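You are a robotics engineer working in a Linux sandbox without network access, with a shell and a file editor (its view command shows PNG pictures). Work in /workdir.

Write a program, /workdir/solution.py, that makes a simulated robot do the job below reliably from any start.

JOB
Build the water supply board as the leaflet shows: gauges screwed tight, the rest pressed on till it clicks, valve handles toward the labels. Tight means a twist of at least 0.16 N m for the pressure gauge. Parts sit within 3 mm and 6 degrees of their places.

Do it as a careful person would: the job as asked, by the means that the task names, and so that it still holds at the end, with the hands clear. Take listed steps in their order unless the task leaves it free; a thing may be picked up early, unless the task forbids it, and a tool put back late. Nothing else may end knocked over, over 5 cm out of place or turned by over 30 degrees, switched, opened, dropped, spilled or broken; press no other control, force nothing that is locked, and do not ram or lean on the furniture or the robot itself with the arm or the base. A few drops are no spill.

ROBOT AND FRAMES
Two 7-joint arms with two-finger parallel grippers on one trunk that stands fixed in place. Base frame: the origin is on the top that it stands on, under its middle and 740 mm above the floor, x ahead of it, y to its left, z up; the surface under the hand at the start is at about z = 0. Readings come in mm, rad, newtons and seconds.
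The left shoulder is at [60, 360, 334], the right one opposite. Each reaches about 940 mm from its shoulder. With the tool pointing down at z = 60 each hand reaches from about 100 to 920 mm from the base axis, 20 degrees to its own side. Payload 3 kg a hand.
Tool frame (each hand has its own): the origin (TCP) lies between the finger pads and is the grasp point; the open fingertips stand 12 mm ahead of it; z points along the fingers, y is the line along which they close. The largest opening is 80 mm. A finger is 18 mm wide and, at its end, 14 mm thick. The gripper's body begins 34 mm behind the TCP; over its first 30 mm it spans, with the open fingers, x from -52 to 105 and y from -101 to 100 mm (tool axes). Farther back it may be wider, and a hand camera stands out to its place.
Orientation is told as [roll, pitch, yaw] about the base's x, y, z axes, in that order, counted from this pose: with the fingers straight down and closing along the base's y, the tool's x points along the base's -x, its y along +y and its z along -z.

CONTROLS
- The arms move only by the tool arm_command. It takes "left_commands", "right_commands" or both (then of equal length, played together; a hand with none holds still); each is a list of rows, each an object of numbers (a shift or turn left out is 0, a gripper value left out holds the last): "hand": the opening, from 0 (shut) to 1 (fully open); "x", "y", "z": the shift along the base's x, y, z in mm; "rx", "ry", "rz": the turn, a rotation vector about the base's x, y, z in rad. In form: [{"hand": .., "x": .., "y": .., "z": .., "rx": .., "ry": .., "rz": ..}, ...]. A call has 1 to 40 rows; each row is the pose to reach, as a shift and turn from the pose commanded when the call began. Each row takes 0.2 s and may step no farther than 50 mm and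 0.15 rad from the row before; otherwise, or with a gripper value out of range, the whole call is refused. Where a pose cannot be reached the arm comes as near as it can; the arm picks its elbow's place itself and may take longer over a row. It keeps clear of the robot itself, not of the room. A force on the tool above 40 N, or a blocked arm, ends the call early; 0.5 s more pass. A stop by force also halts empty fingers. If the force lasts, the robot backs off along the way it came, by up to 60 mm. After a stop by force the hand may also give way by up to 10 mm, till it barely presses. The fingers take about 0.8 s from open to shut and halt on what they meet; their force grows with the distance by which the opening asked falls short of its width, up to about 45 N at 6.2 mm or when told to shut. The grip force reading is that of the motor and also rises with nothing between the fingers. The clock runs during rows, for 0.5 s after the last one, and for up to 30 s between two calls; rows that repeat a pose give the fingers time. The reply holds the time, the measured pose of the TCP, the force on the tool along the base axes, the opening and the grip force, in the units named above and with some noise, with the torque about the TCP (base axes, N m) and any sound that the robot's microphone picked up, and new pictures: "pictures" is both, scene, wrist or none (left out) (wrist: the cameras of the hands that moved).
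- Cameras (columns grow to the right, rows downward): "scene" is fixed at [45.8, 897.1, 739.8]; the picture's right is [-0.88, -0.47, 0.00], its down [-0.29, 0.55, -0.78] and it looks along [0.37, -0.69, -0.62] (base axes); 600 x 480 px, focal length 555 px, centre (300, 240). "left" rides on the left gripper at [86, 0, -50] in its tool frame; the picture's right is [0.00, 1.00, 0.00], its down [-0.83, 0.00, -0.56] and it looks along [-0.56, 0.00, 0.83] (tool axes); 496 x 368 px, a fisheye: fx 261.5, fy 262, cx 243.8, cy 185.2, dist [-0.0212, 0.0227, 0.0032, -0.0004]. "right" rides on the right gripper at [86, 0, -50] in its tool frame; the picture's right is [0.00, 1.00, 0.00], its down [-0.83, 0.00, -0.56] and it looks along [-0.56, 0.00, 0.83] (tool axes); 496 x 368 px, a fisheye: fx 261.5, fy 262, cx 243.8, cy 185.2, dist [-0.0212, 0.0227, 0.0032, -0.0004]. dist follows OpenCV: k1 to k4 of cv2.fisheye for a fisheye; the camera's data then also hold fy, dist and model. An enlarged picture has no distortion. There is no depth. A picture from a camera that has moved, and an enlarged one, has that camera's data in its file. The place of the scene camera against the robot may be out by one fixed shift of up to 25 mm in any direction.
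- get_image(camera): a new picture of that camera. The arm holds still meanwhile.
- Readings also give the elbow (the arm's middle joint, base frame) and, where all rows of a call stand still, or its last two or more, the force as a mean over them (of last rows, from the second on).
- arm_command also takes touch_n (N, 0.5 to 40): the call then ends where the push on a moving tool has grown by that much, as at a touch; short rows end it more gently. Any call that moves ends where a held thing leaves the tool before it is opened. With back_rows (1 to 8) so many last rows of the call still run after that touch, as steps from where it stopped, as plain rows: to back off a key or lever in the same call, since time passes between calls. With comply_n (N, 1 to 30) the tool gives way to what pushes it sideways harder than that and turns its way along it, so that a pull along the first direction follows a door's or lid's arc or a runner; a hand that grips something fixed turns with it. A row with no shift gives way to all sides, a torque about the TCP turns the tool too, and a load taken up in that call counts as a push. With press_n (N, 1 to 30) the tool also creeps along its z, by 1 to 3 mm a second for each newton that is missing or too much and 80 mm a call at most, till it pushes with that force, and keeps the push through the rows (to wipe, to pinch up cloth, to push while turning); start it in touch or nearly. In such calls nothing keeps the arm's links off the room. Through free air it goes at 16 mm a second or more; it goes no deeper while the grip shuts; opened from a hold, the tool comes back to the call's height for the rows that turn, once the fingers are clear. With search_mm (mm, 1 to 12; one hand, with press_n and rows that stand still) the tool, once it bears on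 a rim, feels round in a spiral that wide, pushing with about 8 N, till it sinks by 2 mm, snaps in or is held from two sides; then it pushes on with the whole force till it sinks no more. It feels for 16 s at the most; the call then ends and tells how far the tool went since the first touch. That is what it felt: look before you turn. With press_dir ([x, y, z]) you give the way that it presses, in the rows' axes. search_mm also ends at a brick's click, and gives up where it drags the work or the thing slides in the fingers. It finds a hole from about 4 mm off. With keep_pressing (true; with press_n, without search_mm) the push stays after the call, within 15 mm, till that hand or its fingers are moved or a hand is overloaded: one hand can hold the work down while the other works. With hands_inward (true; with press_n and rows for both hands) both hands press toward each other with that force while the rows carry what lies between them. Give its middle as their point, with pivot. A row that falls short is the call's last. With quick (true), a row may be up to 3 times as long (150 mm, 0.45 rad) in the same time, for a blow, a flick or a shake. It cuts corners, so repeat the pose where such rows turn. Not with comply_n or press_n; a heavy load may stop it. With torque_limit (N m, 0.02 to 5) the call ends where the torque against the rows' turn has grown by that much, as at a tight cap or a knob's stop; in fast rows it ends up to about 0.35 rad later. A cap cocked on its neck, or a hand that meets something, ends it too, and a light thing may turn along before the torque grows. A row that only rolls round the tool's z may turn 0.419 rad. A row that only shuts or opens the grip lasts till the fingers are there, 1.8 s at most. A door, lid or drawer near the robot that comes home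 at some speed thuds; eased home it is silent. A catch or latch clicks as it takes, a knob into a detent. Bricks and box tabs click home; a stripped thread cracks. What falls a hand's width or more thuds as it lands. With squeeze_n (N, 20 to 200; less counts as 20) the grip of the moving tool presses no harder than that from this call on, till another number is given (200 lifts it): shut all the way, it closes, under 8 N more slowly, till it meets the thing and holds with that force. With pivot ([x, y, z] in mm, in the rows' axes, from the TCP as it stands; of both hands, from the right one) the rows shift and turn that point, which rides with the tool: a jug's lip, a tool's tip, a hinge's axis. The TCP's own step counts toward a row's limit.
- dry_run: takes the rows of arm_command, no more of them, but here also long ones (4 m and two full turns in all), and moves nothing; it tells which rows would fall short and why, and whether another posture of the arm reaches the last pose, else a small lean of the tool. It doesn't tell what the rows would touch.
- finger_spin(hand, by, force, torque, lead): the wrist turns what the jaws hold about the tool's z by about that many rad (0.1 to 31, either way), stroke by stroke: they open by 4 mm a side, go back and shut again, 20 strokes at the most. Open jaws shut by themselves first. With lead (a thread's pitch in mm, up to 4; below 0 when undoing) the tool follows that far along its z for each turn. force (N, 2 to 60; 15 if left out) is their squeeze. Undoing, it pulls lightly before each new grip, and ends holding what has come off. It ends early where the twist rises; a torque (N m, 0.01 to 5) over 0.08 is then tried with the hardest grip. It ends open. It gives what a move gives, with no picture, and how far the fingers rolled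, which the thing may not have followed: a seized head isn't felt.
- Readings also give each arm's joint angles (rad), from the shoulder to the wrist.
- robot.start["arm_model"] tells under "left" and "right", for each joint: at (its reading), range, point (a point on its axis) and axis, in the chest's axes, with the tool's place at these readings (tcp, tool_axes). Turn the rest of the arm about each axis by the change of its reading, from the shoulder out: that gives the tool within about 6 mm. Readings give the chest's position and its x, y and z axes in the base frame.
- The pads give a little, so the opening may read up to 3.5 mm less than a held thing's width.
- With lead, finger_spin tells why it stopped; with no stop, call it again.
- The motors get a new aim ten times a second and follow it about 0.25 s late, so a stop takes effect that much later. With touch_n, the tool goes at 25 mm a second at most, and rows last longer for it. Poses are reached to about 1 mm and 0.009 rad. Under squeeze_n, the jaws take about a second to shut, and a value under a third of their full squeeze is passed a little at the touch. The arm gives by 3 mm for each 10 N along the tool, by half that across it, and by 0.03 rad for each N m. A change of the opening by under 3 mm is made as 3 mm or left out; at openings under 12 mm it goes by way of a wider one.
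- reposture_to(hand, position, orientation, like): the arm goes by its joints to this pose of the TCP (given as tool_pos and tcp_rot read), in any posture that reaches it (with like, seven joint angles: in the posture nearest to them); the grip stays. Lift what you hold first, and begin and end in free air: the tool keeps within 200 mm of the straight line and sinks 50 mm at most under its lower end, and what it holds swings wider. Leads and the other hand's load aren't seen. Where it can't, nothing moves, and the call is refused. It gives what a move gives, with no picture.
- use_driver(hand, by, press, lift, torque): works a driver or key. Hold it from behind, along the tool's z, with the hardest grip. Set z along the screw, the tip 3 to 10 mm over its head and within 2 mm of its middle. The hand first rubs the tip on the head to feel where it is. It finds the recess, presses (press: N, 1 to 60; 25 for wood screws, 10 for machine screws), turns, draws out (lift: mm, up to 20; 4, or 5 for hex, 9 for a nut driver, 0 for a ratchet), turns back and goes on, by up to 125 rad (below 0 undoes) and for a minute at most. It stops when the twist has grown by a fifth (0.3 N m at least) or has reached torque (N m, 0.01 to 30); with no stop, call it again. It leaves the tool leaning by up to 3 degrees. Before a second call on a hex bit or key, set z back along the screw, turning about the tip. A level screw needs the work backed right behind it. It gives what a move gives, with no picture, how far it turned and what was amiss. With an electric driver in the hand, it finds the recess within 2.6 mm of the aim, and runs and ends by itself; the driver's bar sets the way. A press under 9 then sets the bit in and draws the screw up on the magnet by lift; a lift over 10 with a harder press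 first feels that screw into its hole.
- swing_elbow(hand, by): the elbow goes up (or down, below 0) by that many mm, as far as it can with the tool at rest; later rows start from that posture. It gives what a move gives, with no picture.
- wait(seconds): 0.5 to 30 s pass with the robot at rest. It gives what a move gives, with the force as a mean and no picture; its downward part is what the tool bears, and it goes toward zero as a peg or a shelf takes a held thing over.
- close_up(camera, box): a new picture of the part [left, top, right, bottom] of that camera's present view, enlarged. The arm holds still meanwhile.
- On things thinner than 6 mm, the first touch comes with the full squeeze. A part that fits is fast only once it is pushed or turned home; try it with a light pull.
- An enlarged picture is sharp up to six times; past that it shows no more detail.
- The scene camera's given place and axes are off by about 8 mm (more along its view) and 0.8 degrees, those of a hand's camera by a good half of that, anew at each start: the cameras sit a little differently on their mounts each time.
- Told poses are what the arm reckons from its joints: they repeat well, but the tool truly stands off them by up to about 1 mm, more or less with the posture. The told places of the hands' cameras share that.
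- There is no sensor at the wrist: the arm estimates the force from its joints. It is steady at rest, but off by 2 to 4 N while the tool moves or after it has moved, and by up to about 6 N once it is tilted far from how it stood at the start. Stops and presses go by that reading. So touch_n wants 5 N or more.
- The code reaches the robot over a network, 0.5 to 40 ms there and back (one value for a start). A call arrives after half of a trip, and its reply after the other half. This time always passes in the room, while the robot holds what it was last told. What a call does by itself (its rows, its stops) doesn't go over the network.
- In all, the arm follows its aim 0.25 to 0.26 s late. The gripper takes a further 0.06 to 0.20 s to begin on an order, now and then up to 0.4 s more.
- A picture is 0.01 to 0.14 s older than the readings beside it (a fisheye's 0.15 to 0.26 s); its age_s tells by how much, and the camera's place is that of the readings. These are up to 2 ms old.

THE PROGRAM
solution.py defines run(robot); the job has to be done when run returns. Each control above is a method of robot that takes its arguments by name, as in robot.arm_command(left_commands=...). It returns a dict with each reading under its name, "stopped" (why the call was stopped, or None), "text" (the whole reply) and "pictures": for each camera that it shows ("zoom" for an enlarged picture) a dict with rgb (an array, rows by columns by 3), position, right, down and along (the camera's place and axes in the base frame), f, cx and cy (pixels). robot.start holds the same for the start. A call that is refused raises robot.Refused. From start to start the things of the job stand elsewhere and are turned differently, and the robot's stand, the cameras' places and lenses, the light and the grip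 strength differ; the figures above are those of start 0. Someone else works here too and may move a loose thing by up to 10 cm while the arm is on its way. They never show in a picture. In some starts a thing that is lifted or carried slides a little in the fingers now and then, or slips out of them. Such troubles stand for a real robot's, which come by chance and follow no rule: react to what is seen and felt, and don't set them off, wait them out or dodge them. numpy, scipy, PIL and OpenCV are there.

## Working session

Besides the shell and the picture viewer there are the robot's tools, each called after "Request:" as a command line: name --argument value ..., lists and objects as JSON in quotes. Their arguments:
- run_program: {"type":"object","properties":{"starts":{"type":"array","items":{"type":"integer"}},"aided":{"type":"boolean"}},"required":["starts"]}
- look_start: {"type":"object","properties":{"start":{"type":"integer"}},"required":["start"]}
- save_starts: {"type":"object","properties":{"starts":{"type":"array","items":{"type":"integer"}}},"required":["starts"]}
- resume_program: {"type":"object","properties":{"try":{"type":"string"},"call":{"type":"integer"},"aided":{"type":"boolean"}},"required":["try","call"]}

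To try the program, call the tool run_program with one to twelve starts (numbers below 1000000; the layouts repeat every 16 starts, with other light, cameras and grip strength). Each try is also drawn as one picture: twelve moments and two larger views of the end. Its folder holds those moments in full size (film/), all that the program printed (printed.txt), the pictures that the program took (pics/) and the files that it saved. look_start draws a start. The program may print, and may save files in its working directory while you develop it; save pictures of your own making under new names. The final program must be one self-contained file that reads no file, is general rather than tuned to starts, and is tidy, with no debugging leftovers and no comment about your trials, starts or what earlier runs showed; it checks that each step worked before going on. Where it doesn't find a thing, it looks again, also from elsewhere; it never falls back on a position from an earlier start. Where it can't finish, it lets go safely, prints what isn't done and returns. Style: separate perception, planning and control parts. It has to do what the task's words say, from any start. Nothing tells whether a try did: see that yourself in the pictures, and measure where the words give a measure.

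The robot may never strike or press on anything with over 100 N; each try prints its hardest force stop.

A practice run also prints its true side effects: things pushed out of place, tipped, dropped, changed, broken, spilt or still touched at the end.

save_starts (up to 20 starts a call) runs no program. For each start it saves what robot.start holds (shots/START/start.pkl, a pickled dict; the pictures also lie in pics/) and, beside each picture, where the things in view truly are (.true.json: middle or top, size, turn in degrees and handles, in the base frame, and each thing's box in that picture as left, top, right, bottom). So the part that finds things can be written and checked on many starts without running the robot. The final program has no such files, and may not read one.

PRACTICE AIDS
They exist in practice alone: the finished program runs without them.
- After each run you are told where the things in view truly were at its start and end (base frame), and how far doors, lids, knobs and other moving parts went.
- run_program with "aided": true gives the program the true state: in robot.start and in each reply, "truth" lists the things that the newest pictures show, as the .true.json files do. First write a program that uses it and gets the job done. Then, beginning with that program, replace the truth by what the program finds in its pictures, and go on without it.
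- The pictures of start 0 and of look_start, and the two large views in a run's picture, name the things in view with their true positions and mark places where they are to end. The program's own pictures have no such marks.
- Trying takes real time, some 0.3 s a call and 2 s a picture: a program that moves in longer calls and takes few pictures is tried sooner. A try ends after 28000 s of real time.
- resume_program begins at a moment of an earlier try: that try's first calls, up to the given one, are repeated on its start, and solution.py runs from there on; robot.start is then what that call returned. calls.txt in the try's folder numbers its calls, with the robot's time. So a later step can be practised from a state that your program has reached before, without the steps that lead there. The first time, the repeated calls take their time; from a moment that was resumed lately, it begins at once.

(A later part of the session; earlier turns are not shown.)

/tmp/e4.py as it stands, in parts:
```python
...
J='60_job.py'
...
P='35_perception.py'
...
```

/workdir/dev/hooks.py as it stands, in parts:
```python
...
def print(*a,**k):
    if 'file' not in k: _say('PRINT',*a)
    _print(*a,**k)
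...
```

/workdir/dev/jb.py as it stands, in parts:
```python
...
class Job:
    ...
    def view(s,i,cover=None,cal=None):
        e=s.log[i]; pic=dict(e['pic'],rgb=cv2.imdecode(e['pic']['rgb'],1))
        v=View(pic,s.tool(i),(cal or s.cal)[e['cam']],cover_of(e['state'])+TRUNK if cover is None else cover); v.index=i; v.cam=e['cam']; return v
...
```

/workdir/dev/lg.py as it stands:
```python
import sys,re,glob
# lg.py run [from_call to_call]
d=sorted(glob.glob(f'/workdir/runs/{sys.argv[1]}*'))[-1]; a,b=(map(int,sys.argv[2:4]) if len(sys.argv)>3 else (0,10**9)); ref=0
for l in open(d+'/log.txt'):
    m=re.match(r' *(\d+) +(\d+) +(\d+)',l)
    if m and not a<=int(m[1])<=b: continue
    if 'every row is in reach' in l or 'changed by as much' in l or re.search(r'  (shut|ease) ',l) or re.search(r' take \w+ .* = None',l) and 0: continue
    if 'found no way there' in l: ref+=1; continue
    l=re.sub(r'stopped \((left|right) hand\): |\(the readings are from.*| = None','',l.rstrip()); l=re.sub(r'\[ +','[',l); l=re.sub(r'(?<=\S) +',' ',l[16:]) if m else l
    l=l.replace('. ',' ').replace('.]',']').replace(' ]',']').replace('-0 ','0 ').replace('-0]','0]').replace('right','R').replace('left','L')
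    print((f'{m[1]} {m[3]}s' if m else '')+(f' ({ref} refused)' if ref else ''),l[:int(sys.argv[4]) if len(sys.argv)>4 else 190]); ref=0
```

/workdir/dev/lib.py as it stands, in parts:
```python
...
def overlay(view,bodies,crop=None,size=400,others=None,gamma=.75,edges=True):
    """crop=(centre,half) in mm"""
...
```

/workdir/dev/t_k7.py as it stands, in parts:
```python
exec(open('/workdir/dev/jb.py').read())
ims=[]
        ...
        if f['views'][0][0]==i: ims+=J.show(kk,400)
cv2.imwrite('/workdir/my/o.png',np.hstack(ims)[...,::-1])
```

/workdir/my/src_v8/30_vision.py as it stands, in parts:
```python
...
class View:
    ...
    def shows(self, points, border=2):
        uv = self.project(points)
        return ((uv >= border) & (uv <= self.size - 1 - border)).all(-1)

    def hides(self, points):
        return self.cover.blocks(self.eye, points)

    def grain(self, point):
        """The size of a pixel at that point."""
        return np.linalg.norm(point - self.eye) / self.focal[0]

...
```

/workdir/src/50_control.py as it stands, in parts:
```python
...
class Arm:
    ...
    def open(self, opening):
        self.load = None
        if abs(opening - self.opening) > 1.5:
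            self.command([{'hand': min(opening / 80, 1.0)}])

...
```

Request:
run_program --starts '[58,59,60,61,62,63,64,65,66,67,68,70]' --aided true

```text
start 58: the program ran to its end; ended at 2368 s after 1454 calls; force stops 1, the hardest at 40 N; side effects: none; picture: runs/034_start58/film.png
truly, at the start (base frame, mm): cold water header middle [243.0, -567.0, 32.0], turned -169.0 degrees; hot water header middle [426.0, -441.0, 32.0], turned -172.0 degrees; pressure gauge middle [427.0, 370.0, 22.0], turned 44.0 degrees; pressure gauge middle [423.0, -19.0, 22.0], turned 104.0 degrees; cold ball valve middle [173.0, 89.0, 18.0], turned -121.0 degrees; cold ball valve middle [220.0, 312.0, 17.0], turned -117.0 degrees; cold ball valve middle [355.0, 81.0, 23.0], turned 120.0 degrees; hot ball valve middle [43.0, 79.0, 15.0], turned -144.0 degrees; hot ball valve middle [597.0, 110.0, 15.0], turned -77.0 degrees; brass end stop middle [298.0, 136.0, 21.0], turned 173.0 degrees; brass end stop middle [395.0, 225.0, 21.0], turned 10.0 degrees; brass end stop middle [81.0, 222.0, 12.0], turned 57.0 degrees; leaflet middle [591.0, -166.0, 193.0], turned -91.0 degrees; fitting pegboard middle [315.0, 190.0, 10.0], turned -90.0 degrees
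truly, at the end (base frame, mm): cold water header middle [224.0, -155.0, 62.0], turned -90.0 degrees; hot water header middle [336.0, -155.0, 62.0], turned -90.0 degrees; pressure gauge middle [336.0, -37.0, 89.0], turned 47.0 degrees; pressure gauge middle [224.0, -37.0, 89.0], turned 24.0 degrees; cold ball valve middle [216.0, -227.0, 111.0], turned -90.0 degrees; cold ball valve middle [216.0, -287.0, 111.0], turned -92.0 degrees; cold ball valve middle [216.0, -107.0, 111.0], turned -90.0 degrees; hot ball valve middle [328.0, -227.0, 111.0], turned -89.0 degrees; hot ball valve middle [328.0, -107.0, 111.0], turned -90.0 degrees; brass end stop middle [224.0, -167.0, 88.0], turned 62.0 degrees; brass end stop middle [336.0, -287.0, 88.0], turned 134.0 degrees; brass end stop middle [336.0, -167.0, 88.0], turned -165.0 degrees
Setback: the red header slipped out of the right hand.
Setback: the end stop slipped out of the right hand.
Setback: the end stop slipped out of the right hand.
Setback: the end stop slipped out of the left hand.
Setback: the blue valve slipped out of the right hand.
Setback: the left hand was held up.
The water supply board is built.

start 59: the program ran to its end; ended at 1808 s after 1111 calls; force stops 2, the hardest at 40 N; side effects: none; picture: runs/034_start59/film.png
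truly, at the start (base frame, mm): cold water header middle [395.0, -411.0, 32.0], turned -177.0 degrees; hot water header middle [370.0, -277.0, 32.0], turned -11.0 degrees; pressure gauge middle [458.0, 162.0, 22.0], turned 70.0 degrees; pressure gauge middle [481.0, -8.0, 22.0], turned -28.0 degrees; cold ball valve middle [379.0, 240.0, 21.0], turned -148.0 degrees; cold ball valve middle [465.0, 304.0, 24.0], turned 153.0 degrees; cold ball valve middle [555.0, 346.0, 15.0], turned 34.0 degrees; hot ball valve middle [254.0, 498.0, 15.0], turned -132.0 degrees; hot ball valve middle [236.0, 285.0, 21.0], turned 105.0 degrees; brass end stop middle [367.0, 459.0, 17.0], turned 86.0 degrees; brass end stop middle [454.0, 435.0, 21.0], turned 117.0 degrees; brass end stop middle [523.0, 201.0, 12.0], turned -92.0 degrees; leaflet middle [639.0, -5.0, 193.0], turned -90.0 degrees; fitting pegboard middle [365.0, 340.0, 10.0], turned -90.0 degrees
truly, at the end (base frame, mm): cold water header middle [274.0, -5.0, 62.0], turned -90.0 degrees; hot water header middle [386.0, -5.0, 62.0], turned -90.0 degrees; pressure gauge middle [274.0, 113.0, 89.0], turned 28.0 degrees; pressure gauge middle [386.0, 113.0, 89.0], turned 0.0 degrees; cold ball valve middle [266.0, 43.0, 111.0], turned -92.0 degrees; cold ball valve middle [266.0, -77.0, 111.0], turned -91.0 degrees; cold ball valve middle [265.0, -137.0, 111.0], turned -89.0 degrees; hot ball valve middle [378.0, -77.0, 111.0], turned -92.0 degrees; hot ball valve middle [378.0, 43.0, 111.0], turned -89.0 degrees; brass end stop middle [386.0, -137.0, 88.0], turned 164.0 degrees; brass end stop middle [274.0, -17.0, 88.0], turned 22.0 degrees; brass end stop middle [386.0, -17.0, 88.0], turned -165.0 degrees
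Setback: the blue header is no longer where it was.
Setback: the end stop slipped out of the left hand.
Setback: the end stop could not be gripped.
The water supply board is built.

start 60: the program ran to its end; ended at 1810 s after 1134 calls; force stops 0; side effects: none; picture: runs/034_start60/film.png
truly, at the start (base frame, mm): cold water header middle [446.0, -316.0, 32.0], turned 155.0 degrees; hot water header middle [254.0, -173.0, 32.0], turned -178.0 degrees; pressure gauge middle [311.0, 618.0, 22.0], turned -178.0 degrees; cold ball valve middle [426.0, 453.0, 24.0], turned -27.0 degrees; cold ball valve middle [651.0, 489.0, 15.0], turned 62.0 degrees; cold ball valve middle [464.0, 98.0, 22.0], turned -35.0 degrees; hot ball valve middle [488.0, 316.0, 15.0], turned -29.0 degrees; hot ball valve middle [359.0, 332.0, 26.0], turned 14.0 degrees; brass end stop middle [392.0, 598.0, 12.0], turned -85.0 degrees; brass end stop middle [534.0, 560.0, 12.0], turned -150.0 degrees; brass end stop middle [340.0, 466.0, 21.0], turned 9.0 degrees; leaflet middle [639.0, 95.0, 193.0], turned -90.0 degrees; fitting pegboard middle [365.0, 440.0, 10.0], turned -90.0 degrees; leaflet middle [991.0, -125.0, 233.0], turned 90.0 degrees
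truly, at the end (base frame, mm): cold water header middle [274.0, 95.0, 62.0], turned -90.0 degrees; hot water header middle [386.0, 95.0, 62.0], turned -90.0 degrees; pressure gauge middle [386.0, 213.0, 89.0], turned 165.0 degrees; pressure gauge middle [274.0, 213.0, 89.0], turned -39.0 degrees; cold ball valve middle [266.0, 143.0, 111.0], turned -90.0 degrees; cold ball valve middle [266.0, -37.0, 111.0], turned -89.0 degrees; cold ball valve middle [266.0, 23.0, 111.0], turned -92.0 degrees; hot ball valve middle [378.0, 23.0, 111.0], turned -90.0 degrees; hot ball valve middle [378.0, 143.0, 111.0], turned -92.0 degrees; brass end stop middle [274.0, 83.0, 88.0], turned 60.0 degrees
Setback: the gauge slipped out of the left hand.
Setback: the gauge has moved.
The water supply board is built.

start 61: the program ran to its end; ended at 1552 s after 985 calls; force stops 0; side effects: none; picture: runs/034_start61/film.png
truly, at the start (base frame, mm): 
truly, at the end (base frame, mm): cold water header middle [274.0, -105.0, 62.0], turned -90.0 degrees; hot water header middle [386.0, -105.0, 62.0], turned -90.0 degrees; pressure gauge middle [274.0, 13.0, 89.0], turned -36.0 degrees; pressure gauge middle [386.0, 13.0, 89.0], turned 144.0 degrees; cold ball valve middle [266.0, -57.0, 111.0], turned -90.0 degrees; cold ball valve middle [266.0, -177.0, 111.0], turned -90.0 degrees; cold ball valve middle [266.0, -237.0, 111.0], turned -90.0 degrees; hot ball valve middle [378.0, -57.0, 111.0], turned -91.0 degrees; hot ball valve middle [378.0, -177.0, 111.0], turned -90.0 degrees; brass end stop middle [274.0, -117.0, 88.0], turned -96.0 degrees; brass end stop middle [386.0, -237.0, 88.0], turned 179.0 degrees; brass end stop middle [386.0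, -117.0, 88.0], turned 72.0 degrees
The water supply board is built.

start 62: the program ran to its end; ended at 1772 s after 1101 calls; force stops 1, the hardest at 40 N; side effects: none; picture: runs/034_start62/film.png
truly, at the start (base frame, mm): cold water header middle [457.0, -470.0, 32.0], turned 14.0 degrees; hot water header middle [455.0, -359.0, 32.0], turned -2.0 degrees; pressure gauge middle [588.0, 162.0, 22.0], turned 174.0 degrees; pressure gauge middle [305.0, 419.0, 22.0], turned -167.0 degrees; cold ball valve middle [330.0, 216.0, 29.0], turned -31.0 degrees; cold ball valve middle [10.0, 191.0, 15.0], turned 167.0 degrees; cold ball valve middle [318.0, 130.0, 20.0], turned -112.0 degrees; hot ball valve middle [189.0, 101.0, 22.0], turned -153.0 degrees; hot ball valve middle [306.0, 300.0, 24.0], turned 29.0 degrees; brass end stop middle [517.0, 63.0, 12.0], turned -95.0 degrees; brass end stop middle [481.0, 224.0, 21.0], turned 18.0 degrees; leaflet middle [639.0, -105.0, 193.0], turned -90.0 degrees; fitting pegboard middle [365.0, 240.0, 10.0], turned -90.0 degrees
truly, at the end (base frame, mm): cold water header middle [274.0, -105.0, 62.0], turned -90.0 degrees; hot water header middle [386.0, -105.0, 62.0], turned -90.0 degrees; pressure gauge middle [386.0, 13.0, 89.0], turned 113.0 degrees; pressure gauge middle [274.0, 13.0, 89.0], turned 41.0 degrees; cold ball valve middle [266.0, -177.0, 111.0], turned -89.0 degrees; cold ball valve middle [266.0, -237.0, 111.0], turned -92.0 degrees; cold ball valve middle [266.0, -57.0, 111.0], turned -91.0 degrees; hot ball valve middle [378.0, -57.0, 111.0], turned -91.0 degrees; hot ball valve middle [378.0, -177.0, 111.0], turned -91.0 degrees; brass end stop middle [386.0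, -237.0, 88.0], turned 166.0 degrees; brass end stop middle [386.0, -117.0, 88.0], turned -173.0 degrees; brass end stop middle [274.0, -117.0, 89.0], turned -43.0 degrees
Setback: the end stop is no longer where it was.
The water supply board is built.

start 63: the program ran to its end; ended at 1535 s after 965 calls; force stops 1, the hardest at 40 N; side effects: none; picture: runs/034_start63/film.png
truly, at the start (base frame, mm): cold water header middle [317.0, -478.0, 32.0], turned 145.0 degrees; hot water header middle [358.0, -299.0, 32.0], turned 171.0 degrees; pressure gauge middle [645.0, 378.0, 22.0], turned -49.0 degrees; cold ball valve middle [322.0, 205.0, 24.0], turned -177.0 degrees; cold ball valve middle [514.0, 527.0, 15.0], turned 60.0 degrees; cold ball valve middle [464.0, 283.0, 24.0], turned -36.0 degrees; hot ball valve middle [267.0, 304.0, 24.0], turned 134.0 degrees; hot ball valve middle [468.0, 97.0, 21.0], turned 9.0 degrees; brass end stop middle [410.0, 338.0, 21.0], turned 132.0 degrees; brass end stop middle [176.0, 285.0, 12.0], turned 12.0 degrees; brass end stop middle [493.0, 362.0, 21.0], turned -152.0 degrees; leaflet middle [639.0, -55.0, 193.0], turned -90.0 degrees; fitting pegboard middle [365.0, 290.0, 10.0], turned -90.0 degrees; leaflet middle [991.0, -275.0, 233.0], turned 90.0 degrees
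truly, at the end (base frame, mm): cold water header middle [274.0, -55.0, 62.0], turned -90.0 degrees; hot water header middle [386.0, -55.0, 62.0], turned -90.0 degrees; pressure gauge middle [386.0, 63.0, 89.0], turned -90.0 degrees; pressure gauge middle [274.0, 63.0, 89.0], turned -91.0 degrees; cold ball valve middle [266.0, -7.0, 111.0], turned -90.0 degrees; cold ball valve middle [266.0, -187.0, 111.0], turned -91.0 degrees; hot ball valve middle [378.0, -127.0, 111.0], turned -91.0 degrees; hot ball valve middle [378.0, -7.0, 111.0], turned -89.0 degrees; brass end stop middle [386.0, -67.0, 88.0], turned -180.0 degrees; brass end stop middle [274.0, -67.0, 88.0], turned 165.0 degrees; brass end stop middle [386.0, -187.0, 88.0], turned -3.0 degrees
The water supply board is built.

start 64: the program ran to its end; ended at 3297 s after 2281 calls; force stops 3, the hardest at 40 N; side effects: none; picture: runs/034_start64/film.png
truly, at the start (base frame, mm): cold water header middle [452.0, -402.0, 32.0], turned 165.0 degrees; hot water header middle [364.0, -288.0, 32.0], turned 7.0 degrees; pressure gauge middle [605.0, 272.0, 22.0], turned -132.0 degrees; pressure gauge middle [475.0, 1.0, 22.0], turned 123.0 degrees; cold ball valve middle [198.0, 202.0, 15.0], turned -139.0 degrees; cold ball valve middle [488.0, 562.0, 15.0], turned 15.0 degrees; cold ball valve middle [234.0, 273.0, 21.0], turned 121.0 degrees; hot ball valve middle [654.0, 354.0, 15.0], turned 101.0 degrees; hot ball valve middle [335.0, 355.0, 24.0], turned 141.0 degrees; brass end stop middle [293.0, 279.0, 21.0], turned 141.0 degrees; brass end stop middle [296.0, 504.0, 12.0], turned -116.0 degrees; brass end stop middle [522.0, 182.0, 12.0], turned -107.0 degrees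; leaflet middle [639.0, -4.0, 193.0], turned -91.0 degrees; fitting pegboard middle [365.0, 340.0, 10.0], turned -90.0 degrees; leaflet middle [991.0, -225.0, 233.0], turned 90.0 degrees
truly, at the end (base frame, mm): cold water header middle [274.0, -5.0, 62.0], turned -90.0 degrees; hot water header middle [386.0, -5.0, 62.0], turned -90.0 degrees; pressure gauge middle [386.0, 113.0, 89.0], turned 149.0 degrees; pressure gauge middle [274.0, 113.0, 89.0], turned -73.0 degrees; cold ball valve middle [266.0, 43.0, 111.0], turned -91.0 degrees; cold ball valve middle [266.0, -77.0, 111.0], turned -90.0 degrees; cold ball valve middle [266.0, 233.0, 21.0], turned 152.0 degrees; hot ball valve middle [378.0, -77.0, 111.0], turned -91.0 degrees; hot ball valve middle [378.0, 43.0, 111.0], turned -91.0 degrees; brass end stop middle [274.0, -17.0, 88.0], turned -133.0 degrees; brass end stop middle [386.0, -137.0, 88.0], turned 31.0 degrees; brass end stop middle [386.0, -17.0, 88.0], turned -135.0 degrees
Setback: the gauge slipped out of the left hand.
Setback: the blue valve slipped out of the right hand.
Setback: no blue valve was found.
Setback: no blue valve was found.
Setback: no blue valve was found.
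Setback: no blue valve was found.
Setback: no blue valve was found.
Setback: no blue valve was found.
Setback: no blue valve was found.
Setback: no blue valve was found.
Not done: blue valve on stub 4 of the blue header.

start 65: the program ran to its end; ended at 1658 s after 1064 calls; force stops 1, the hardest at 40 N; side effects: none; picture: runs/034_start65/film.png
truly, at the start (base frame, mm): cold water header middle [306.0, -447.0, 32.0], turned 2.0 degrees; hot water header middle [359.0, -379.0, 32.0], turned -5.0 degrees; pressure gauge middle [476.0, 48.0, 22.0], turned -18.0 degrees; pressure gauge middle [179.0, 29.0, 24.0], turned 95.0 degrees; cold ball valve middle [20.0, 190.0, 15.0], turned -143.0 degrees; cold ball valve middle [177.0, 283.0, 15.0], turned 149.0 degrees; cold ball valve middle [471.0, -101.0, 20.0], turned 172.0 degrees; hot ball valve middle [584.0, 221.0, 15.0], turned -8.0 degrees; hot ball valve middle [176.0, 134.0, 15.0], turned 70.0 degrees; brass end stop middle [442.0, 420.0, 12.0], turned 74.0 degrees; brass end stop middle [347.0, 171.0, 21.0], turned 39.0 degrees; brass end stop middle [432.0, 226.0, 21.0], turned 178.0 degrees; leaflet middle [635.0, -93.0, 193.0], turned -91.0 degrees; fitting pegboard middle [365.0, 240.0, 10.0], turned -90.0 degrees
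truly, at the end (base frame, mm): cold water header middle [274.0, -105.0, 62.0], turned -90.0 degrees; hot water header middle [386.0, -105.0, 62.0], turned -90.0 degrees; pressure gauge middle [274.0, 13.0, 89.0], turned -40.0 degrees; pressure gauge middle [386.0, 13.0, 89.0], turned -79.0 degrees; cold ball valve middle [266.0, -237.0, 111.0], turned -90.0 degrees; cold ball valve middle [266.0, -58.0, 111.0], turned -85.0 degrees; cold ball valve middle [266.0, -177.0, 111.0], turned -90.0 degrees; hot ball valve middle [378.0, -177.0, 111.0], turned -91.0 degrees; hot ball valve middle [378.0, -57.0, 111.0], turned -91.0 degrees; brass end stop middle [386.0, -237.0, 88.0], turned -8.0 degrees; brass end stop middle [274.0, -117.0, 88.0], turned 119.0 degrees; brass end stop middle [386.0, -117.0, 88.0], turned 140.0 degrees
The water supply board is built.

start 66: the program ran to its end; ended at 3489 s after 2295 calls; force stops 2, the hardest at 41 N; side effects: none; picture: runs/034_start66/film.png
truly, at the start (base frame, mm): cold water header middle [264.0, -597.0, 32.0], turned 163.0 degrees; hot water header middle [229.0, -475.0, 32.0], turned 8.0 degrees; pressure gauge middle [511.0, 264.0, 22.0], turned 170.0 degrees; pressure gauge middle [415.0, 180.0, 31.0], turned 151.0 degrees; cold ball valve middle [86.0, 75.0, 15.0], turned 147.0 degrees; cold ball valve middle [239.0, 70.0, 24.0], turned 10.0 degrees; cold ball valve middle [250.0, 311.0, 16.0], turned -136.0 degrees; hot ball valve middle [322.0, 64.0, 25.0], turned 31.0 degrees; hot ball valve middle [83.0, 166.0, 15.0], turned 156.0 degrees; brass end stop middle [453.0, 4.0, 12.0], turned 70.0 degrees; brass end stop middle [431.0, 337.0, 12.0], turned 180.0 degrees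; brass end stop middle [455.0, 66.0, 12.0], turned 66.0 degrees; leaflet middle [589.0, -155.0, 193.0], turned -90.0 degrees; fitting pegboard middle [315.0, 190.0, 10.0], turned -90.0 degrees; panel schedule middle [941.0, 65.0, 233.0], turned 90.0 degrees
truly, at the end (base frame, mm): cold water header middle [224.0, -155.0, 62.0], turned -90.0 degrees; hot water header middle [336.0, -155.0, 62.0], turned -90.0 degrees; pressure gauge middle [336.0, -37.0, 89.0], turned 134.0 degrees; pressure gauge middle [224.0, -37.0, 89.0], turned 165.0 degrees; cold ball valve middle [465.0, 302.0, 19.0], turned -101.0 degrees; cold ball valve middle [216.0, -107.0, 111.0], turned -90.0 degrees; cold ball valve middle [216.0, -227.0, 111.0], turned -90.0 degrees; hot ball valve middle [328.0, -107.0, 111.0], turned -90.0 degrees; hot ball valve middle [328.0, -227.0, 111.0], turned -87.0 degrees; brass end stop middle [336.0, -167.0, 88.0], turned 138.0 degrees; brass end stop middle [336.0, -287.0, 88.0], turned 107.0 degrees; brass end stop middle [224.0, -167.0, 88.0], turned 171.0 degrees
Setback: the red header slipped out of the right hand.
Setback: the end stop slipped out of the right hand.
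Setback: the right hand ran into something.
Setback: the blue valve is no longer where it was.
Setback: no blue valve was found.
Setback: no blue valve was found.
Setback: the blue valve is no longer where it was.
Setback: the blue valve is no longer where it was.
Setback: no blue valve was found.
Setback: no blue valve was found.
Setback: no blue valve was found.
Setback: the red valve slipped out of the left hand.
Not done: blue valve on stub 4 of the blue header.

start 67: the program ran to its end; ended at 1579 s after 1014 calls; force stops 1, the hardest at 40 N; side effects: none; picture: runs/034_start67/film.png
truly, at the start (base frame, mm): cold water header middle [308.0, -531.0, 32.0], turned -6.0 degrees; hot water header middle [479.0, -299.0, 32.0], turned 90.0 degrees; pressure gauge middle [424.0, 241.0, 31.0], turned 176.0 degrees; pressure gauge middle [480.0, 30.0, 22.0], turned -1.0 degrees; cold ball valve middle [468.0, 383.0, 15.0], turned 174.0 degrees; cold ball valve middle [154.0, 262.0, 15.0], turned 85.0 degrees; cold ball valve middle [492.0, 210.0, 24.0], turned -165.0 degrees; hot ball valve middle [443.0, 339.0, 17.0], turned 50.0 degrees; hot ball valve middle [176.0, 92.0, 15.0], turned 139.0 degrees; brass end stop middle [260.0, 287.0, 12.0], turned -68.0 degrees; brass end stop middle [311.0, 310.0, 21.0], turned 24.0 degrees; brass end stop middle [241.0, 331.0, 12.0], turned 58.0 degrees; leaflet middle [639.0, -105.0, 193.0], turned -90.0 degrees; fitting pegboard middle [420.0, 219.0, 10.0], turned -94.0 degrees
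truly, at the end (base frame, mm): cold water header middle [274.0, -105.0, 62.0], turned -90.0 degrees; hot water header middle [386.0, -105.0, 62.0], turned -90.0 degrees; pressure gauge middle [386.0, 13.0, 89.0], turned 130.0 degrees; pressure gauge middle [274.0, 13.0, 89.0], turned 30.0 degrees; cold ball valve middle [266.0, -236.0, 111.0], turned -93.0 degrees; cold ball valve middle [266.0, -177.0, 111.0], turned -92.0 degrees; cold ball valve middle [266.0, -57.0, 111.0], turned -90.0 degrees; hot ball valve middle [378.0, -177.0, 111.0], turned -90.0 degrees; hot ball valve middle [378.0, -57.0, 111.0], turned -90.0 degrees; brass end stop middle [274.0, -117.0, 88.0], turned -92.0 degrees; brass end stop middle [386.0, -117.0, 88.0], turned 168.0 degrees; brass end stop middle [386.0, -237.0, 88.0], turned 30.0 degrees
Setback: the hands found no way to meet.
Setback: the gauge has moved.
The water supply board is built.

start 68: the program ran to its end; ended at 1800 s after 1127 calls; force stops 1, the hardest at 40 N; side effects: none; picture: runs/034_start68/film.png
truly, at the start (base frame, mm): cold water header middle [259.0, -560.0, 32.0], turned 19.0 degrees; hot water header middle [344.0, -418.0, 32.0], turned 6.0 degrees; pressure gauge middle [516.0, 312.0, 24.0], turned -89.0 degrees; pressure gauge middle [457.0, -265.0, 22.0], turned 36.0 degrees; cold ball valve middle [407.0, 246.0, 24.0], turned 76.0 degrees; cold ball valve middle [208.0, 370.0, 15.0], turned -165.0 degrees; cold ball valve middle [477.0, 57.0, 19.0], turned -17.0 degrees; hot ball valve middle [372.0, 358.0, 17.0], turned -120.0 degrees; hot ball valve middle [313.0, 288.0, 24.0], turned -69.0 degrees; brass end stop middle [159.0, 165.0, 12.0], turned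 144.0 degrees; brass end stop middle [621.0, 230.0, 12.0], turned 74.0 degrees; brass end stop middle [89.0, 0.0, 12.0], turned -41.0 degrees; leaflet middle [637.0, -92.0, 193.0], turned -92.0 degrees; fitting pegboard middle [352.0, 234.0, 10.0], turned -91.0 degrees
truly, at the end (base frame, mm): cold water header middle [274.0, -105.0, 62.0], turned -90.0 degrees; hot water header middle [386.0, -105.0, 62.0], turned -90.0 degrees; pressure gauge middle [386.0, 13.0, 89.0], turned -99.0 degrees; pressure gauge middle [274.0, 13.0, 89.0], turned 136.0 degrees; cold ball valve middle [266.0, -57.0, 111.0], turned -90.0 degrees; cold ball valve middle [266.0, -237.0, 111.0], turned -90.0 degrees; cold ball valve middle [266.0, -177.0, 111.0], turned -90.0 degrees; hot ball valve middle [378.0, -177.0, 111.0], turned -89.0 degrees; hot ball valve middle [378.0, -57.0, 111.0], turned -91.0 degrees; brass end stop middle [386.0, -237.0, 88.0], turned -41.0 degrees; brass end stop middle [386.0, -117.0, 88.0], turned 60.0 degrees; brass end stop middle [274.0, -117.0, 88.0], turned 5.0 degrees
Setback: the end stop slipped out of the right hand.
Setback: the blue valve slipped out of the left hand.
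The water supply board is built.

start 70: the program ran to its end; ended at 1948 s after 1189 calls; force stops 0; side effects: none; picture: runs/034_start70/film.png
truly, at the start (base frame, mm): cold water header middle [224.0, -528.0, 32.0], turned -9.0 degrees; hot water header middle [470.0, -267.0, 32.0], turned -103.0 degrees; pressure gauge middle [398.0, 413.0, 22.0], turned 81.0 degrees; pressure gauge middle [403.0, 118.0, 20.0], turned 179.0 degrees; cold ball valve middle [482.0, 116.0, 15.0], turned -17.0 degrees; cold ball valve middle [490.0, 342.0, 21.0], turned 27.0 degrees; cold ball valve middle [177.0, 128.0, 15.0], turned -25.0 degrees; hot ball valve middle [590.0, 176.0, 15.0], turned -109.0 degrees; hot ball valve middle [250.0, 410.0, 15.0], turned -117.0 degrees; brass end stop middle [137.0, 243.0, 12.0], turned 30.0 degrees; brass end stop middle [335.0, 395.0, 12.0], turned -76.0 degrees; brass end stop middle [602.0, 337.0, 12.0], turned 177.0 degrees; fitting pegboard middle [365.0, 240.0, 10.0], turned -90.0 degrees; leaflet middle [639.0, -105.0, 193.0], turned -90.0 degrees
truly, at the end (base frame, mm): cold water header middle [274.0, -105.0, 62.0], turned -90.0 degrees; hot water header middle [386.0, -105.0, 62.0], turned -90.0 degrees; pressure gauge middle [274.0, 13.0, 89.0], turned 113.0 degrees; pressure gauge middle [386.0, 13.0, 89.0], turned 84.0 degrees; cold ball valve middle [266.0, -57.0, 111.0], turned -89.0 degrees; cold ball valve middle [266.0, -237.0, 111.0], turned -91.0 degrees; cold ball valve middle [266.0, -177.0, 111.0], turned -90.0 degrees; hot ball valve middle [378.0, -57.0, 111.0], turned -89.0 degrees; hot ball valve middle [378.0, -177.0, 111.0], turned -91.0 degrees; brass end stop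 middle [386.0, -117.0, 88.0], turned 53.0 degrees
Setback: the right hand shut to 0 mm on the end stop.
Setback: the gauge slipped out of the right hand.
Setback: the gauge has moved.
Setback: the end stop could not be gripped.
Setback: the end stop could not be gripped.
Setback: the end stop could not be gripped.
Setback: the end stop could not be gripped.
Setback: the end stop could not be gripped.
Setback: the end stop could not be gripped.
Setback: the end stop could not be gripped.
Setback: the end stop could not be gripped.
Setback: the blue valve slipped out of the right hand.
Not done: end stop on stub 4 of the red header.
```

```bash
cd /workdir; grep -n "PRINT\|survey" runs/034_start64/log.txt | cut -c1-130 | head -40; grep -A1 "survey" runs/034_start64/log.txt | grep "<" | cut -c1-420 | head -5
```

```text
3:  49    54    68  survey None
117: 411   593  1448  PRINT Setback: the gauge slipped out of the left hand.
118: 412   594  1449  survey [564.1 432.5  84. ]
311: 806  1358  2357  PRINT Setback: the blue valve slipped out of the right hand.
312: 807  1359  2358  survey [325.  271.2 102.9]
314: 850  1410  2430  survey None
353:1058  1710  2829  PRINT Setback: no blue valve was found.
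354:1058  1710  2829  survey None
359:1210  1880  3089  PRINT Setback: no blue valve was found.
360:1210  1880  3089  survey None
365:1374  2079  3364  PRINT Setback: no blue valve was found.
366:1374  2079  3364  survey None
371:1522  2270  3607  PRINT Setback: no blue valve was found.
372:1522  2270  3607  survey None
377:1674  2470  3843  PRINT Setback: no blue valve was found.
378:1674  2470  3843  survey None
383:1835  2674  4087  PRINT Setback: no blue valve was found.
384:1835  2674  4087  survey None
389:1983  2871  4335  PRINT Setback: no blue valve was found.
390:1983  2871  4335  survey None
395:2134  3071  4593  PRINT Setback: no blue valve was found.
479:2281  3294  4853  PRINT Not done: blue valve on stub 4 of the blue header.
 198   221   974  = None <blue header [453, -403, 32] t0> <red header [363, -288, 32] t0> <gauge [476, 2, 22] t0> <blue valve [197, 202, 15] t94> <end stop [523, 184, 12] t90> <blue valve [234, 274, 24] t94> <red valve [335, 355, 25] t93> <end stop [294, 280, 21] t90> <red valve [654, 354, 15] t94> <gauge [605, 272, 22] t0> <end stop [297, 504, 12] t90> <blue valve [487, 562, 15] t94>
 438   623  1521  = None <blue valve [197, 202, 15] t94> <red valve [335, 355, 25] t93> <end stop [297, 504, 12] t90> <end stop [589, -337, 13] t90> <blue valve [235, 273, 21] t94> <red valve [654, 355, 15] t94> <gauge [605, 273, 22] t0> <blue valve [487, 562, 15] t94> <gauge [607, 491, 24] t90>
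 850  1410  2430  = None <red valve [654, 355, 15] t94> <blue valve [487, 562, 15] t94> <end stop [264, 227, 31] t90> <end stop [272, 244, 21] t90> <red valve [334, 355, 24] t94>
 994  1590  2705  = None <red valve [334, 356, 24] t94> <end stop [265, 232, 31] t99> <end stop [257, 217, 37] t106> <red valve [654, 356, 15] t94> <blue valve [488, 562, 15] t94>
1210  1880  3088  = None <red valve [336, 355, 24] t94> <end stop [264, 231, 31] t90> <end stop [258, 219, 35] t103> <end stop [271, 246, 21] t90> <red valve [654, 355, 15] t94>
```

```bash
cd /workdir; grep -n "PRINT\|survey" runs/034_start66/log.txt | cut -c1-130 | head -40; grep -A1 "survey" runs/034_start66/log.txt | grep "<" | cut -c1-420 | head -12; echo; grep -n "PRINT\|survey" runs/034_start70/log.txt | cut -c1-130 | head -40
```

```text
3:  54    61    73  survey None
89: 341   505  1383  PRINT Setback: the red header slipped out of the right hand.
90: 342   507  1385  survey [ 356.1 -513.1   84.5]
233: 618  1014  1987  PRINT Setback: the end stop slipped out of the right hand.
234: 619  1015  1988  survey [432.  274.9  83.4]
356: 886  1510  2624  PRINT Setback: the right hand ran into something.
402: 980  1646  2792  PRINT Setback: the blue valve is no longer where it was.
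403: 980  1646  2792  survey [540.  265.7  40.4]
405:1005  1676  2847  survey None
410:1141  1851  3101  PRINT Setback: no blue valve was found.
411:1141  1851  3101  survey None
416:1295  2044  3372  PRINT Setback: no blue valve was found.
417:1295  2044  3372  survey None
423:1433  2264  3638  PRINT Setback: the blue valve is no longer where it was.
424:1433  2264  3638  survey [461.8 295.6  23.6]
430:1471  2348  3719  PRINT Setback: the blue valve is no longer where it was.
431:1471  2348  3719  survey [461.7 295.4  23.6]
433:1507  2399  3785  survey None
438:1641  2571  4005  PRINT Setback: no blue valve was found.
439:1641  2571  4005  survey None
444:1780  2762  4257  PRINT Setback: no blue valve was found.
445:1780  2762  4257  survey None
450:1934  2955  4506  PRINT Setback: no blue valve was found.
464:1952  3019  4554  PRINT Setback: the red valve slipped out of the left hand.
465:1953  3020  4555  survey [321.2  64.7 110.3]
467:1982  3052  4605  survey None
555:2289  3486  5107  PRINT Not done: blue valve on stub 4 of the blue header.
 195   223  1010  = None <blue header [263, -597, 32] t0> <red header [228, -475, 32] t0> <end stop [453, 4, 12] t90> <blue valve [86, 75, 15] t94> <red valve [83, 165, 15] t94> <blue valve [238, 69, 24] t83> <red valve [322, 64, 25] t80> <gauge [415, 180, 31] t0> <gauge [513, 263, 22] t0> <end stop [455, 66, 12] t90> <blue valve [250, 310, 15] t88> <end stop [431, 335, 12] t90>
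 370   540  1437  = None <blue valve [86, 75, 15] t94> <red valve [83, 165, 15] t94> <blue valve [238, 69, 24] t83> <red valve [322, 64, 25] t80> <gauge [415, 180, 31] t0> <gauge [513, 263, 22] t0> <blue valve [250, 310, 15] t88> <end stop [431, 335, 12] t90> <end stop [456, 66, 12] t90> <red header [357, -528, 32] t0> <end stop [497, -525, 12] t90>
 656  1061  2068  = None <blue valve [86, 75, 15] t94> <red valve [83, 165, 15] t94> <blue valve [238, 69, 24] t83> <red valve [322, 64, 25] t80> <gauge [512, 264, 22] t0> <blue valve [251, 310, 16] t87> <end stop [411, 302, 12] t90>
1005  1676  2847  = None <red valve [83, 165, 15] t94> <red valve [321, 65, 25] t81> <end stop [465, 303, 31] t130> <end stop [479, 300, 40] t120>
1141  1851  3101  = None <red valve [83, 166, 15] t94> <red valve [321, 64, 25] t80> <end stop [464, 302, 30] t112> <end stop [479, 299, 40] t118>
1295  2044  3372  = None <red valve [322, 64, 25] t80> <red valve [83, 166, 15] t94> <end stop [465, 302, 30] t130>
1425  2222  3608  = None <red valve [83, 165, 15] t94> <red valve [321, 64, 24] t81> <blue valve [462, 296, 24] t124>
1458  2304  3689  = None <red valve [83, 165, 15] t94> <red valve [321, 64, 24] t81> <blue valve [462, 295, 24] t124>
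1507  2399  3785  = None <red valve [83, 165, 15] t94> <red valve [321, 64, 24] t81>
1641  2571  4005  = None <red valve [83, 166, 15] t94> <red valve [320, 63, 25] t80> <end stop [463, 303, 32] t90> <end stop [478, 300, 40] t116>
1780  2762  4257  = None <red valve [83, 166, 15] t94> <red valve [320, 64, 25] t80>
1934  2955  4505  = None <red valve [321, 64, 25] t81> <red valve [83, 165, 15] t94> <end stop [465, 302, 30] t52>

3:  47    48    62  survey None
70: 327   464  1383  PRINT Setback: the right hand shut to 0 mm on the end stop.
117: 416   594  1535  PRINT Setback: the gauge slipped out of the right hand.
118: 417   595  1536  survey [396.  120.   97.4]
127: 474   698  1663  PRINT Setback: the gauge has moved.
201: 586   944  1953  PRINT Setback: the end stop could not be gripped.
209: 596   966  1973  PRINT Setback: the end stop could not be gripped.
217: 610   997  2003  PRINT Setback: the end stop could not be gripped.
225: 622  1026  2031  PRINT Setback: the end stop could not be gripped.
233: 635  1056  2062  PRINT Setback: the end stop could not be gripped.
241: 647  1085  2095  PRINT Setback: the end stop could not be gripped.
249: 659  1114  2126  PRINT Setback: the end stop could not be gripped.
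257: 672  1146  2161  PRINT Setback: the end stop could not be gripped.
344: 825  1439  2529  PRINT Setback: the blue valve slipped out of the right hand.
345: 826  1440  2529  survey [240.9 192.9 100.1]
497:1186  1945  3148  PRINT Not done: end stop on stub 4 of the red header.
```

```bash
cd /workdir; export OMP_NUM_THREADS=1 OPENBLAS_NUM_THREADS=1; cat > dev/v3.py <<'E'
# v3.py run from to x y z [half] : crops of all the views in that call range that show the point
import sys; exec(open('/workdir/dev/jb.py').read())
rows=[]
for spec in sys.argv[1:]:
    run,a,b,x,y,z=spec.split(','); J=Job(run); P=np.array([x,y,z],float); V=[]
    for i,e in enumerate(J.log):
        if int(a)<=e['n']<=int(b):
            v=J.view(i)
            if v.shows(P,25) and not v.hides(P[None])[0]: V.append(v)
    V=sorted(V,key=lambda v:v.grain(P))[:4]
    ims=[overlay(v,[],(P,60),320) for v in V]
    for im,v in zip(ims,V): cv2.putText(im,f'{v.index} {(v.eye-P).round()}',(3,12),0,.4,(255,255,0))
    rows.append(np.hstack(ims+[0*ims[0]]*(4-len(ims))))
    print([t for t in J.log[V[0].index]['truth'] if np.linalg.norm(P-t['centre'])<50])
cv2.imwrite('/workdir/my/o.png',np.vstack(rows)[...,::-1])
E
python dev/v3.py 034_start64,807,994,266,233,21 034_start66,965,1141,465,302,19 034_start70,327,672,137,243,12 | cut -c1-900; python dev/lg.py 034_start66 860 985 170
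```

```text
[{'name': 'cold ball valve', 'centre': [266.0, 233.0, 21.0], 'size': [38.0, 44.0, 78.0], 'yaw': 152.0, 'tilt': 111, 'foot_top_z': [-13.0, 55.0]}]
[{'name': 'cold ball valve', 'centre': [465.0, 302.0, 19.0], 'size': [38.0, 44.0, 78.0], 'yaw': -101.0, 'tilt': 123, 'foot_top_z': [-20.0, 59.0]}]
[{'name': 'brass end stop', 'centre': [95.0, 264.0, 12.0], 'size': [24.0, 24.0, 31.0], 'yaw': 144.0, 'tilt': 90, 'foot_top_z': [-3.0, 28.0]}]
861 2556s      recheck R <blue valve [86, 76, 15] t94> err[1.2 0.2 0.2] tilt 94/94 #89 s0.65 d[1.1 -0.6 0.2] r[0 0 1]
863 2560s       feel R [105.5 105.5 18.7]t26 = 0.13 at [105.6 105.5 18.8] F[-0.4 -1.3 1.7] w36.4
864 2561s      take R <blue valve [87, 75, 15] t94> side w24+12 at[0.8 -2.9 4.3] m8.8 at [105.6 105.9 19.2] F[-0.2 -0.4 0.8] w23.4
865 2566s     hand_over R
880 2609s      check_grip R L = ( True) side w24+12 at[1.3 -3.9 4] m8.8 err[-0.3 -0.2 -0.9] tilt 35/35 #90 s0.80 d[-0.2 1 -0.3] r[0 -0.9 -1.3]
882 2617s       feel L [357 158.6 239.5]t35 = 0.53 at [357.3 159 239.5] F[1.2 -0.3 -1.8] w36.0
883 2619s      take L <blue valve [365, 146, 225] t35> UP w24+12 at[0 0 58] m9.8 at [356.7 158.3 239.5] F[1.3 -0.3 -1.9] w23.2
886 2624s      [arm_command] stopped: stopped in row 2 (R hand): the force on the tool passed its limit at 41 N 
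886 2624s     hand_over R !! the R hand ran into something
886 2624s   PRINT Setback: the R hand ran into something.
886 2624s   put_down L
891 2635s    check_grip L = ( True) UP w24+12 at[-1.7 -0.4 56.6] m9.8 err[-0.5 0.1 -0.3] tilt 35/35 #91 s0.94 d[-0.9 0.5 0.6] r[0.2 5.1 -2.7]
900 2658s    feel L [548.7 261.9 48.8]t6 = 9.35 at [548.6 261.2 58.1] F[0.1 -0.5 1.7] w23.2
902 2662s   fit blue valve on stub 3 of the blue header
902 2662s    fetch blue valve on stub 3 of the blue header
902 2662s     examine <blue valve [251, 310, 16] t87> R
912 2679s     = <blue valve [251, 311, 16] t88> err[0.6 0.1 -0.4] tilt 88/88 c0.83
912 2679s     pick_up
919 2688s      recheck R <blue valve [251, 311, 16] t88> err[0.9 -1.2 -0.4] tilt 88/88 #92 s0.84 d[0.2 -1.3 0] r[0 0 0.4]
921 2691s       feel R [241.1 336.4 19.9]t14 = 0.39 at [241.3 336.7 19.8] F[1.3 -0.6 2.2] w36.0
922 2693s      take R <blue valve [251, 310, 16] t88> side w24+12 at[1.7 -6.5 11.8] m7.3 at [241 336.7 19.7] F[0.2 -1.3 1.6] w23.2
923 2696s     hand_over R
936 2725s      check_grip R L = ( True) side w24+12 at[1.9 -6.2 11.9] m7.3 err[0.3 0.5 0.4] tilt 62/62 #93 s0.73 d[-0.2 -0.3 0.4] r[-0.9 -1.6 -1]
938 2731s       feel L [356.6 157 120.3]t62 = 0.61 at [356.5 156.4 120.4] F[-0.1 0 -2.2] w36.2
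939 2733s      take L <blue valve [354, 138, 113] t62> UP w24+12 at[0 0 58] m8.8 at [356.3 156.5 120.3] F[-0.9 0.8 -2.2] w23.0
950 2752s    set_on L blue valve on stub 3 of the blue header
951 2753s      check_grip L = ( True) UP w24+12 at[-0.3 -1.6 60.9] m8.8 err[0.6 -1.5 -0.4] tilt 0/1 turn -92.0 #94 s0.85 d[-0.3 -1.4 -2.9] r[0 0 -1.5]
951 2753s     sight_seat L blue valve on stub 3 of the blue header = [223.5 -227.4 72.5]t0 off[-0.8 -0.4 0] #95 s0.77 d[-0.8 -0.4 0] r[0 0 0]
953 2755s      check_grip L = ( True) UP w24+12 at[-0.4 -1.8 61] m8.8 err[0.8 -1.3 -0.7] tilt 0/1 turn -91.0 #96 s0.83 d[-0.1 -0.2 -0.1] r[0 0 -0.3]
953 2755s     sight_seat L blue valve on stub 3 of the blue header = [223.8 -227.3 72.5]t0 off[-0.5 -0.4 0] #97 s0.82 d[-0.5 -0.4 0] r[0 0 0]
956 2761s     feel L [224.1 -225.6 131.5]t0 = 2.42 at [224.4 -226.3 133.8] F[0.9 -0.2 2.3] w22.9
959 2763s    inspect L blue valve on stub 3 of the blue header = ([223.4 -226.7 72.5]t0 [224.1 -227 73.6]t0) err[-0.5 0.3 -0.5] tilt 0/0 turn -90.0 askew -1.1 high 1.1 #105
959 2763s    push_home L blue valve on stub 3 of the blue header [224.1 -227 73.6]t0
962 2767s     feel L [224.1 -227 160.6]t0 = 2.82 at [224 -227.5 163.4] F[0.3 -1.2 1.6] w0.0
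963 2770s      [arm_command] heard: snap
963 2770s     press L 30 2 at [224.2 -228.6 162.4] F[-2.3 7.5 30.2] w0.0
970 2778s    inspect L blue valve on stub 3 of the blue header = ([223.8 -226.2 72.5]t0 [224.6 -226.6 72.4]t0) err[-0.2 0.8 0.5] tilt 0/0 turn -90.0 askew -1.4 high -0.1 #112
971 2779s   clear_board
971 2779s   fit blue valve on stub 4 of the blue header
971 2779s    fetch blue valve on stub 4 of the blue header
971 2779s     examine <blue valve [540, 266, 40] t0> L
980 2792s     examine <blue valve [540, 266, 40] t0> L !! the blue valve is no longer where it was
980 2792s   PRINT Setback: the blue valve is no longer where it was.
980 2792s   survey [540 265.7 40.4]
```

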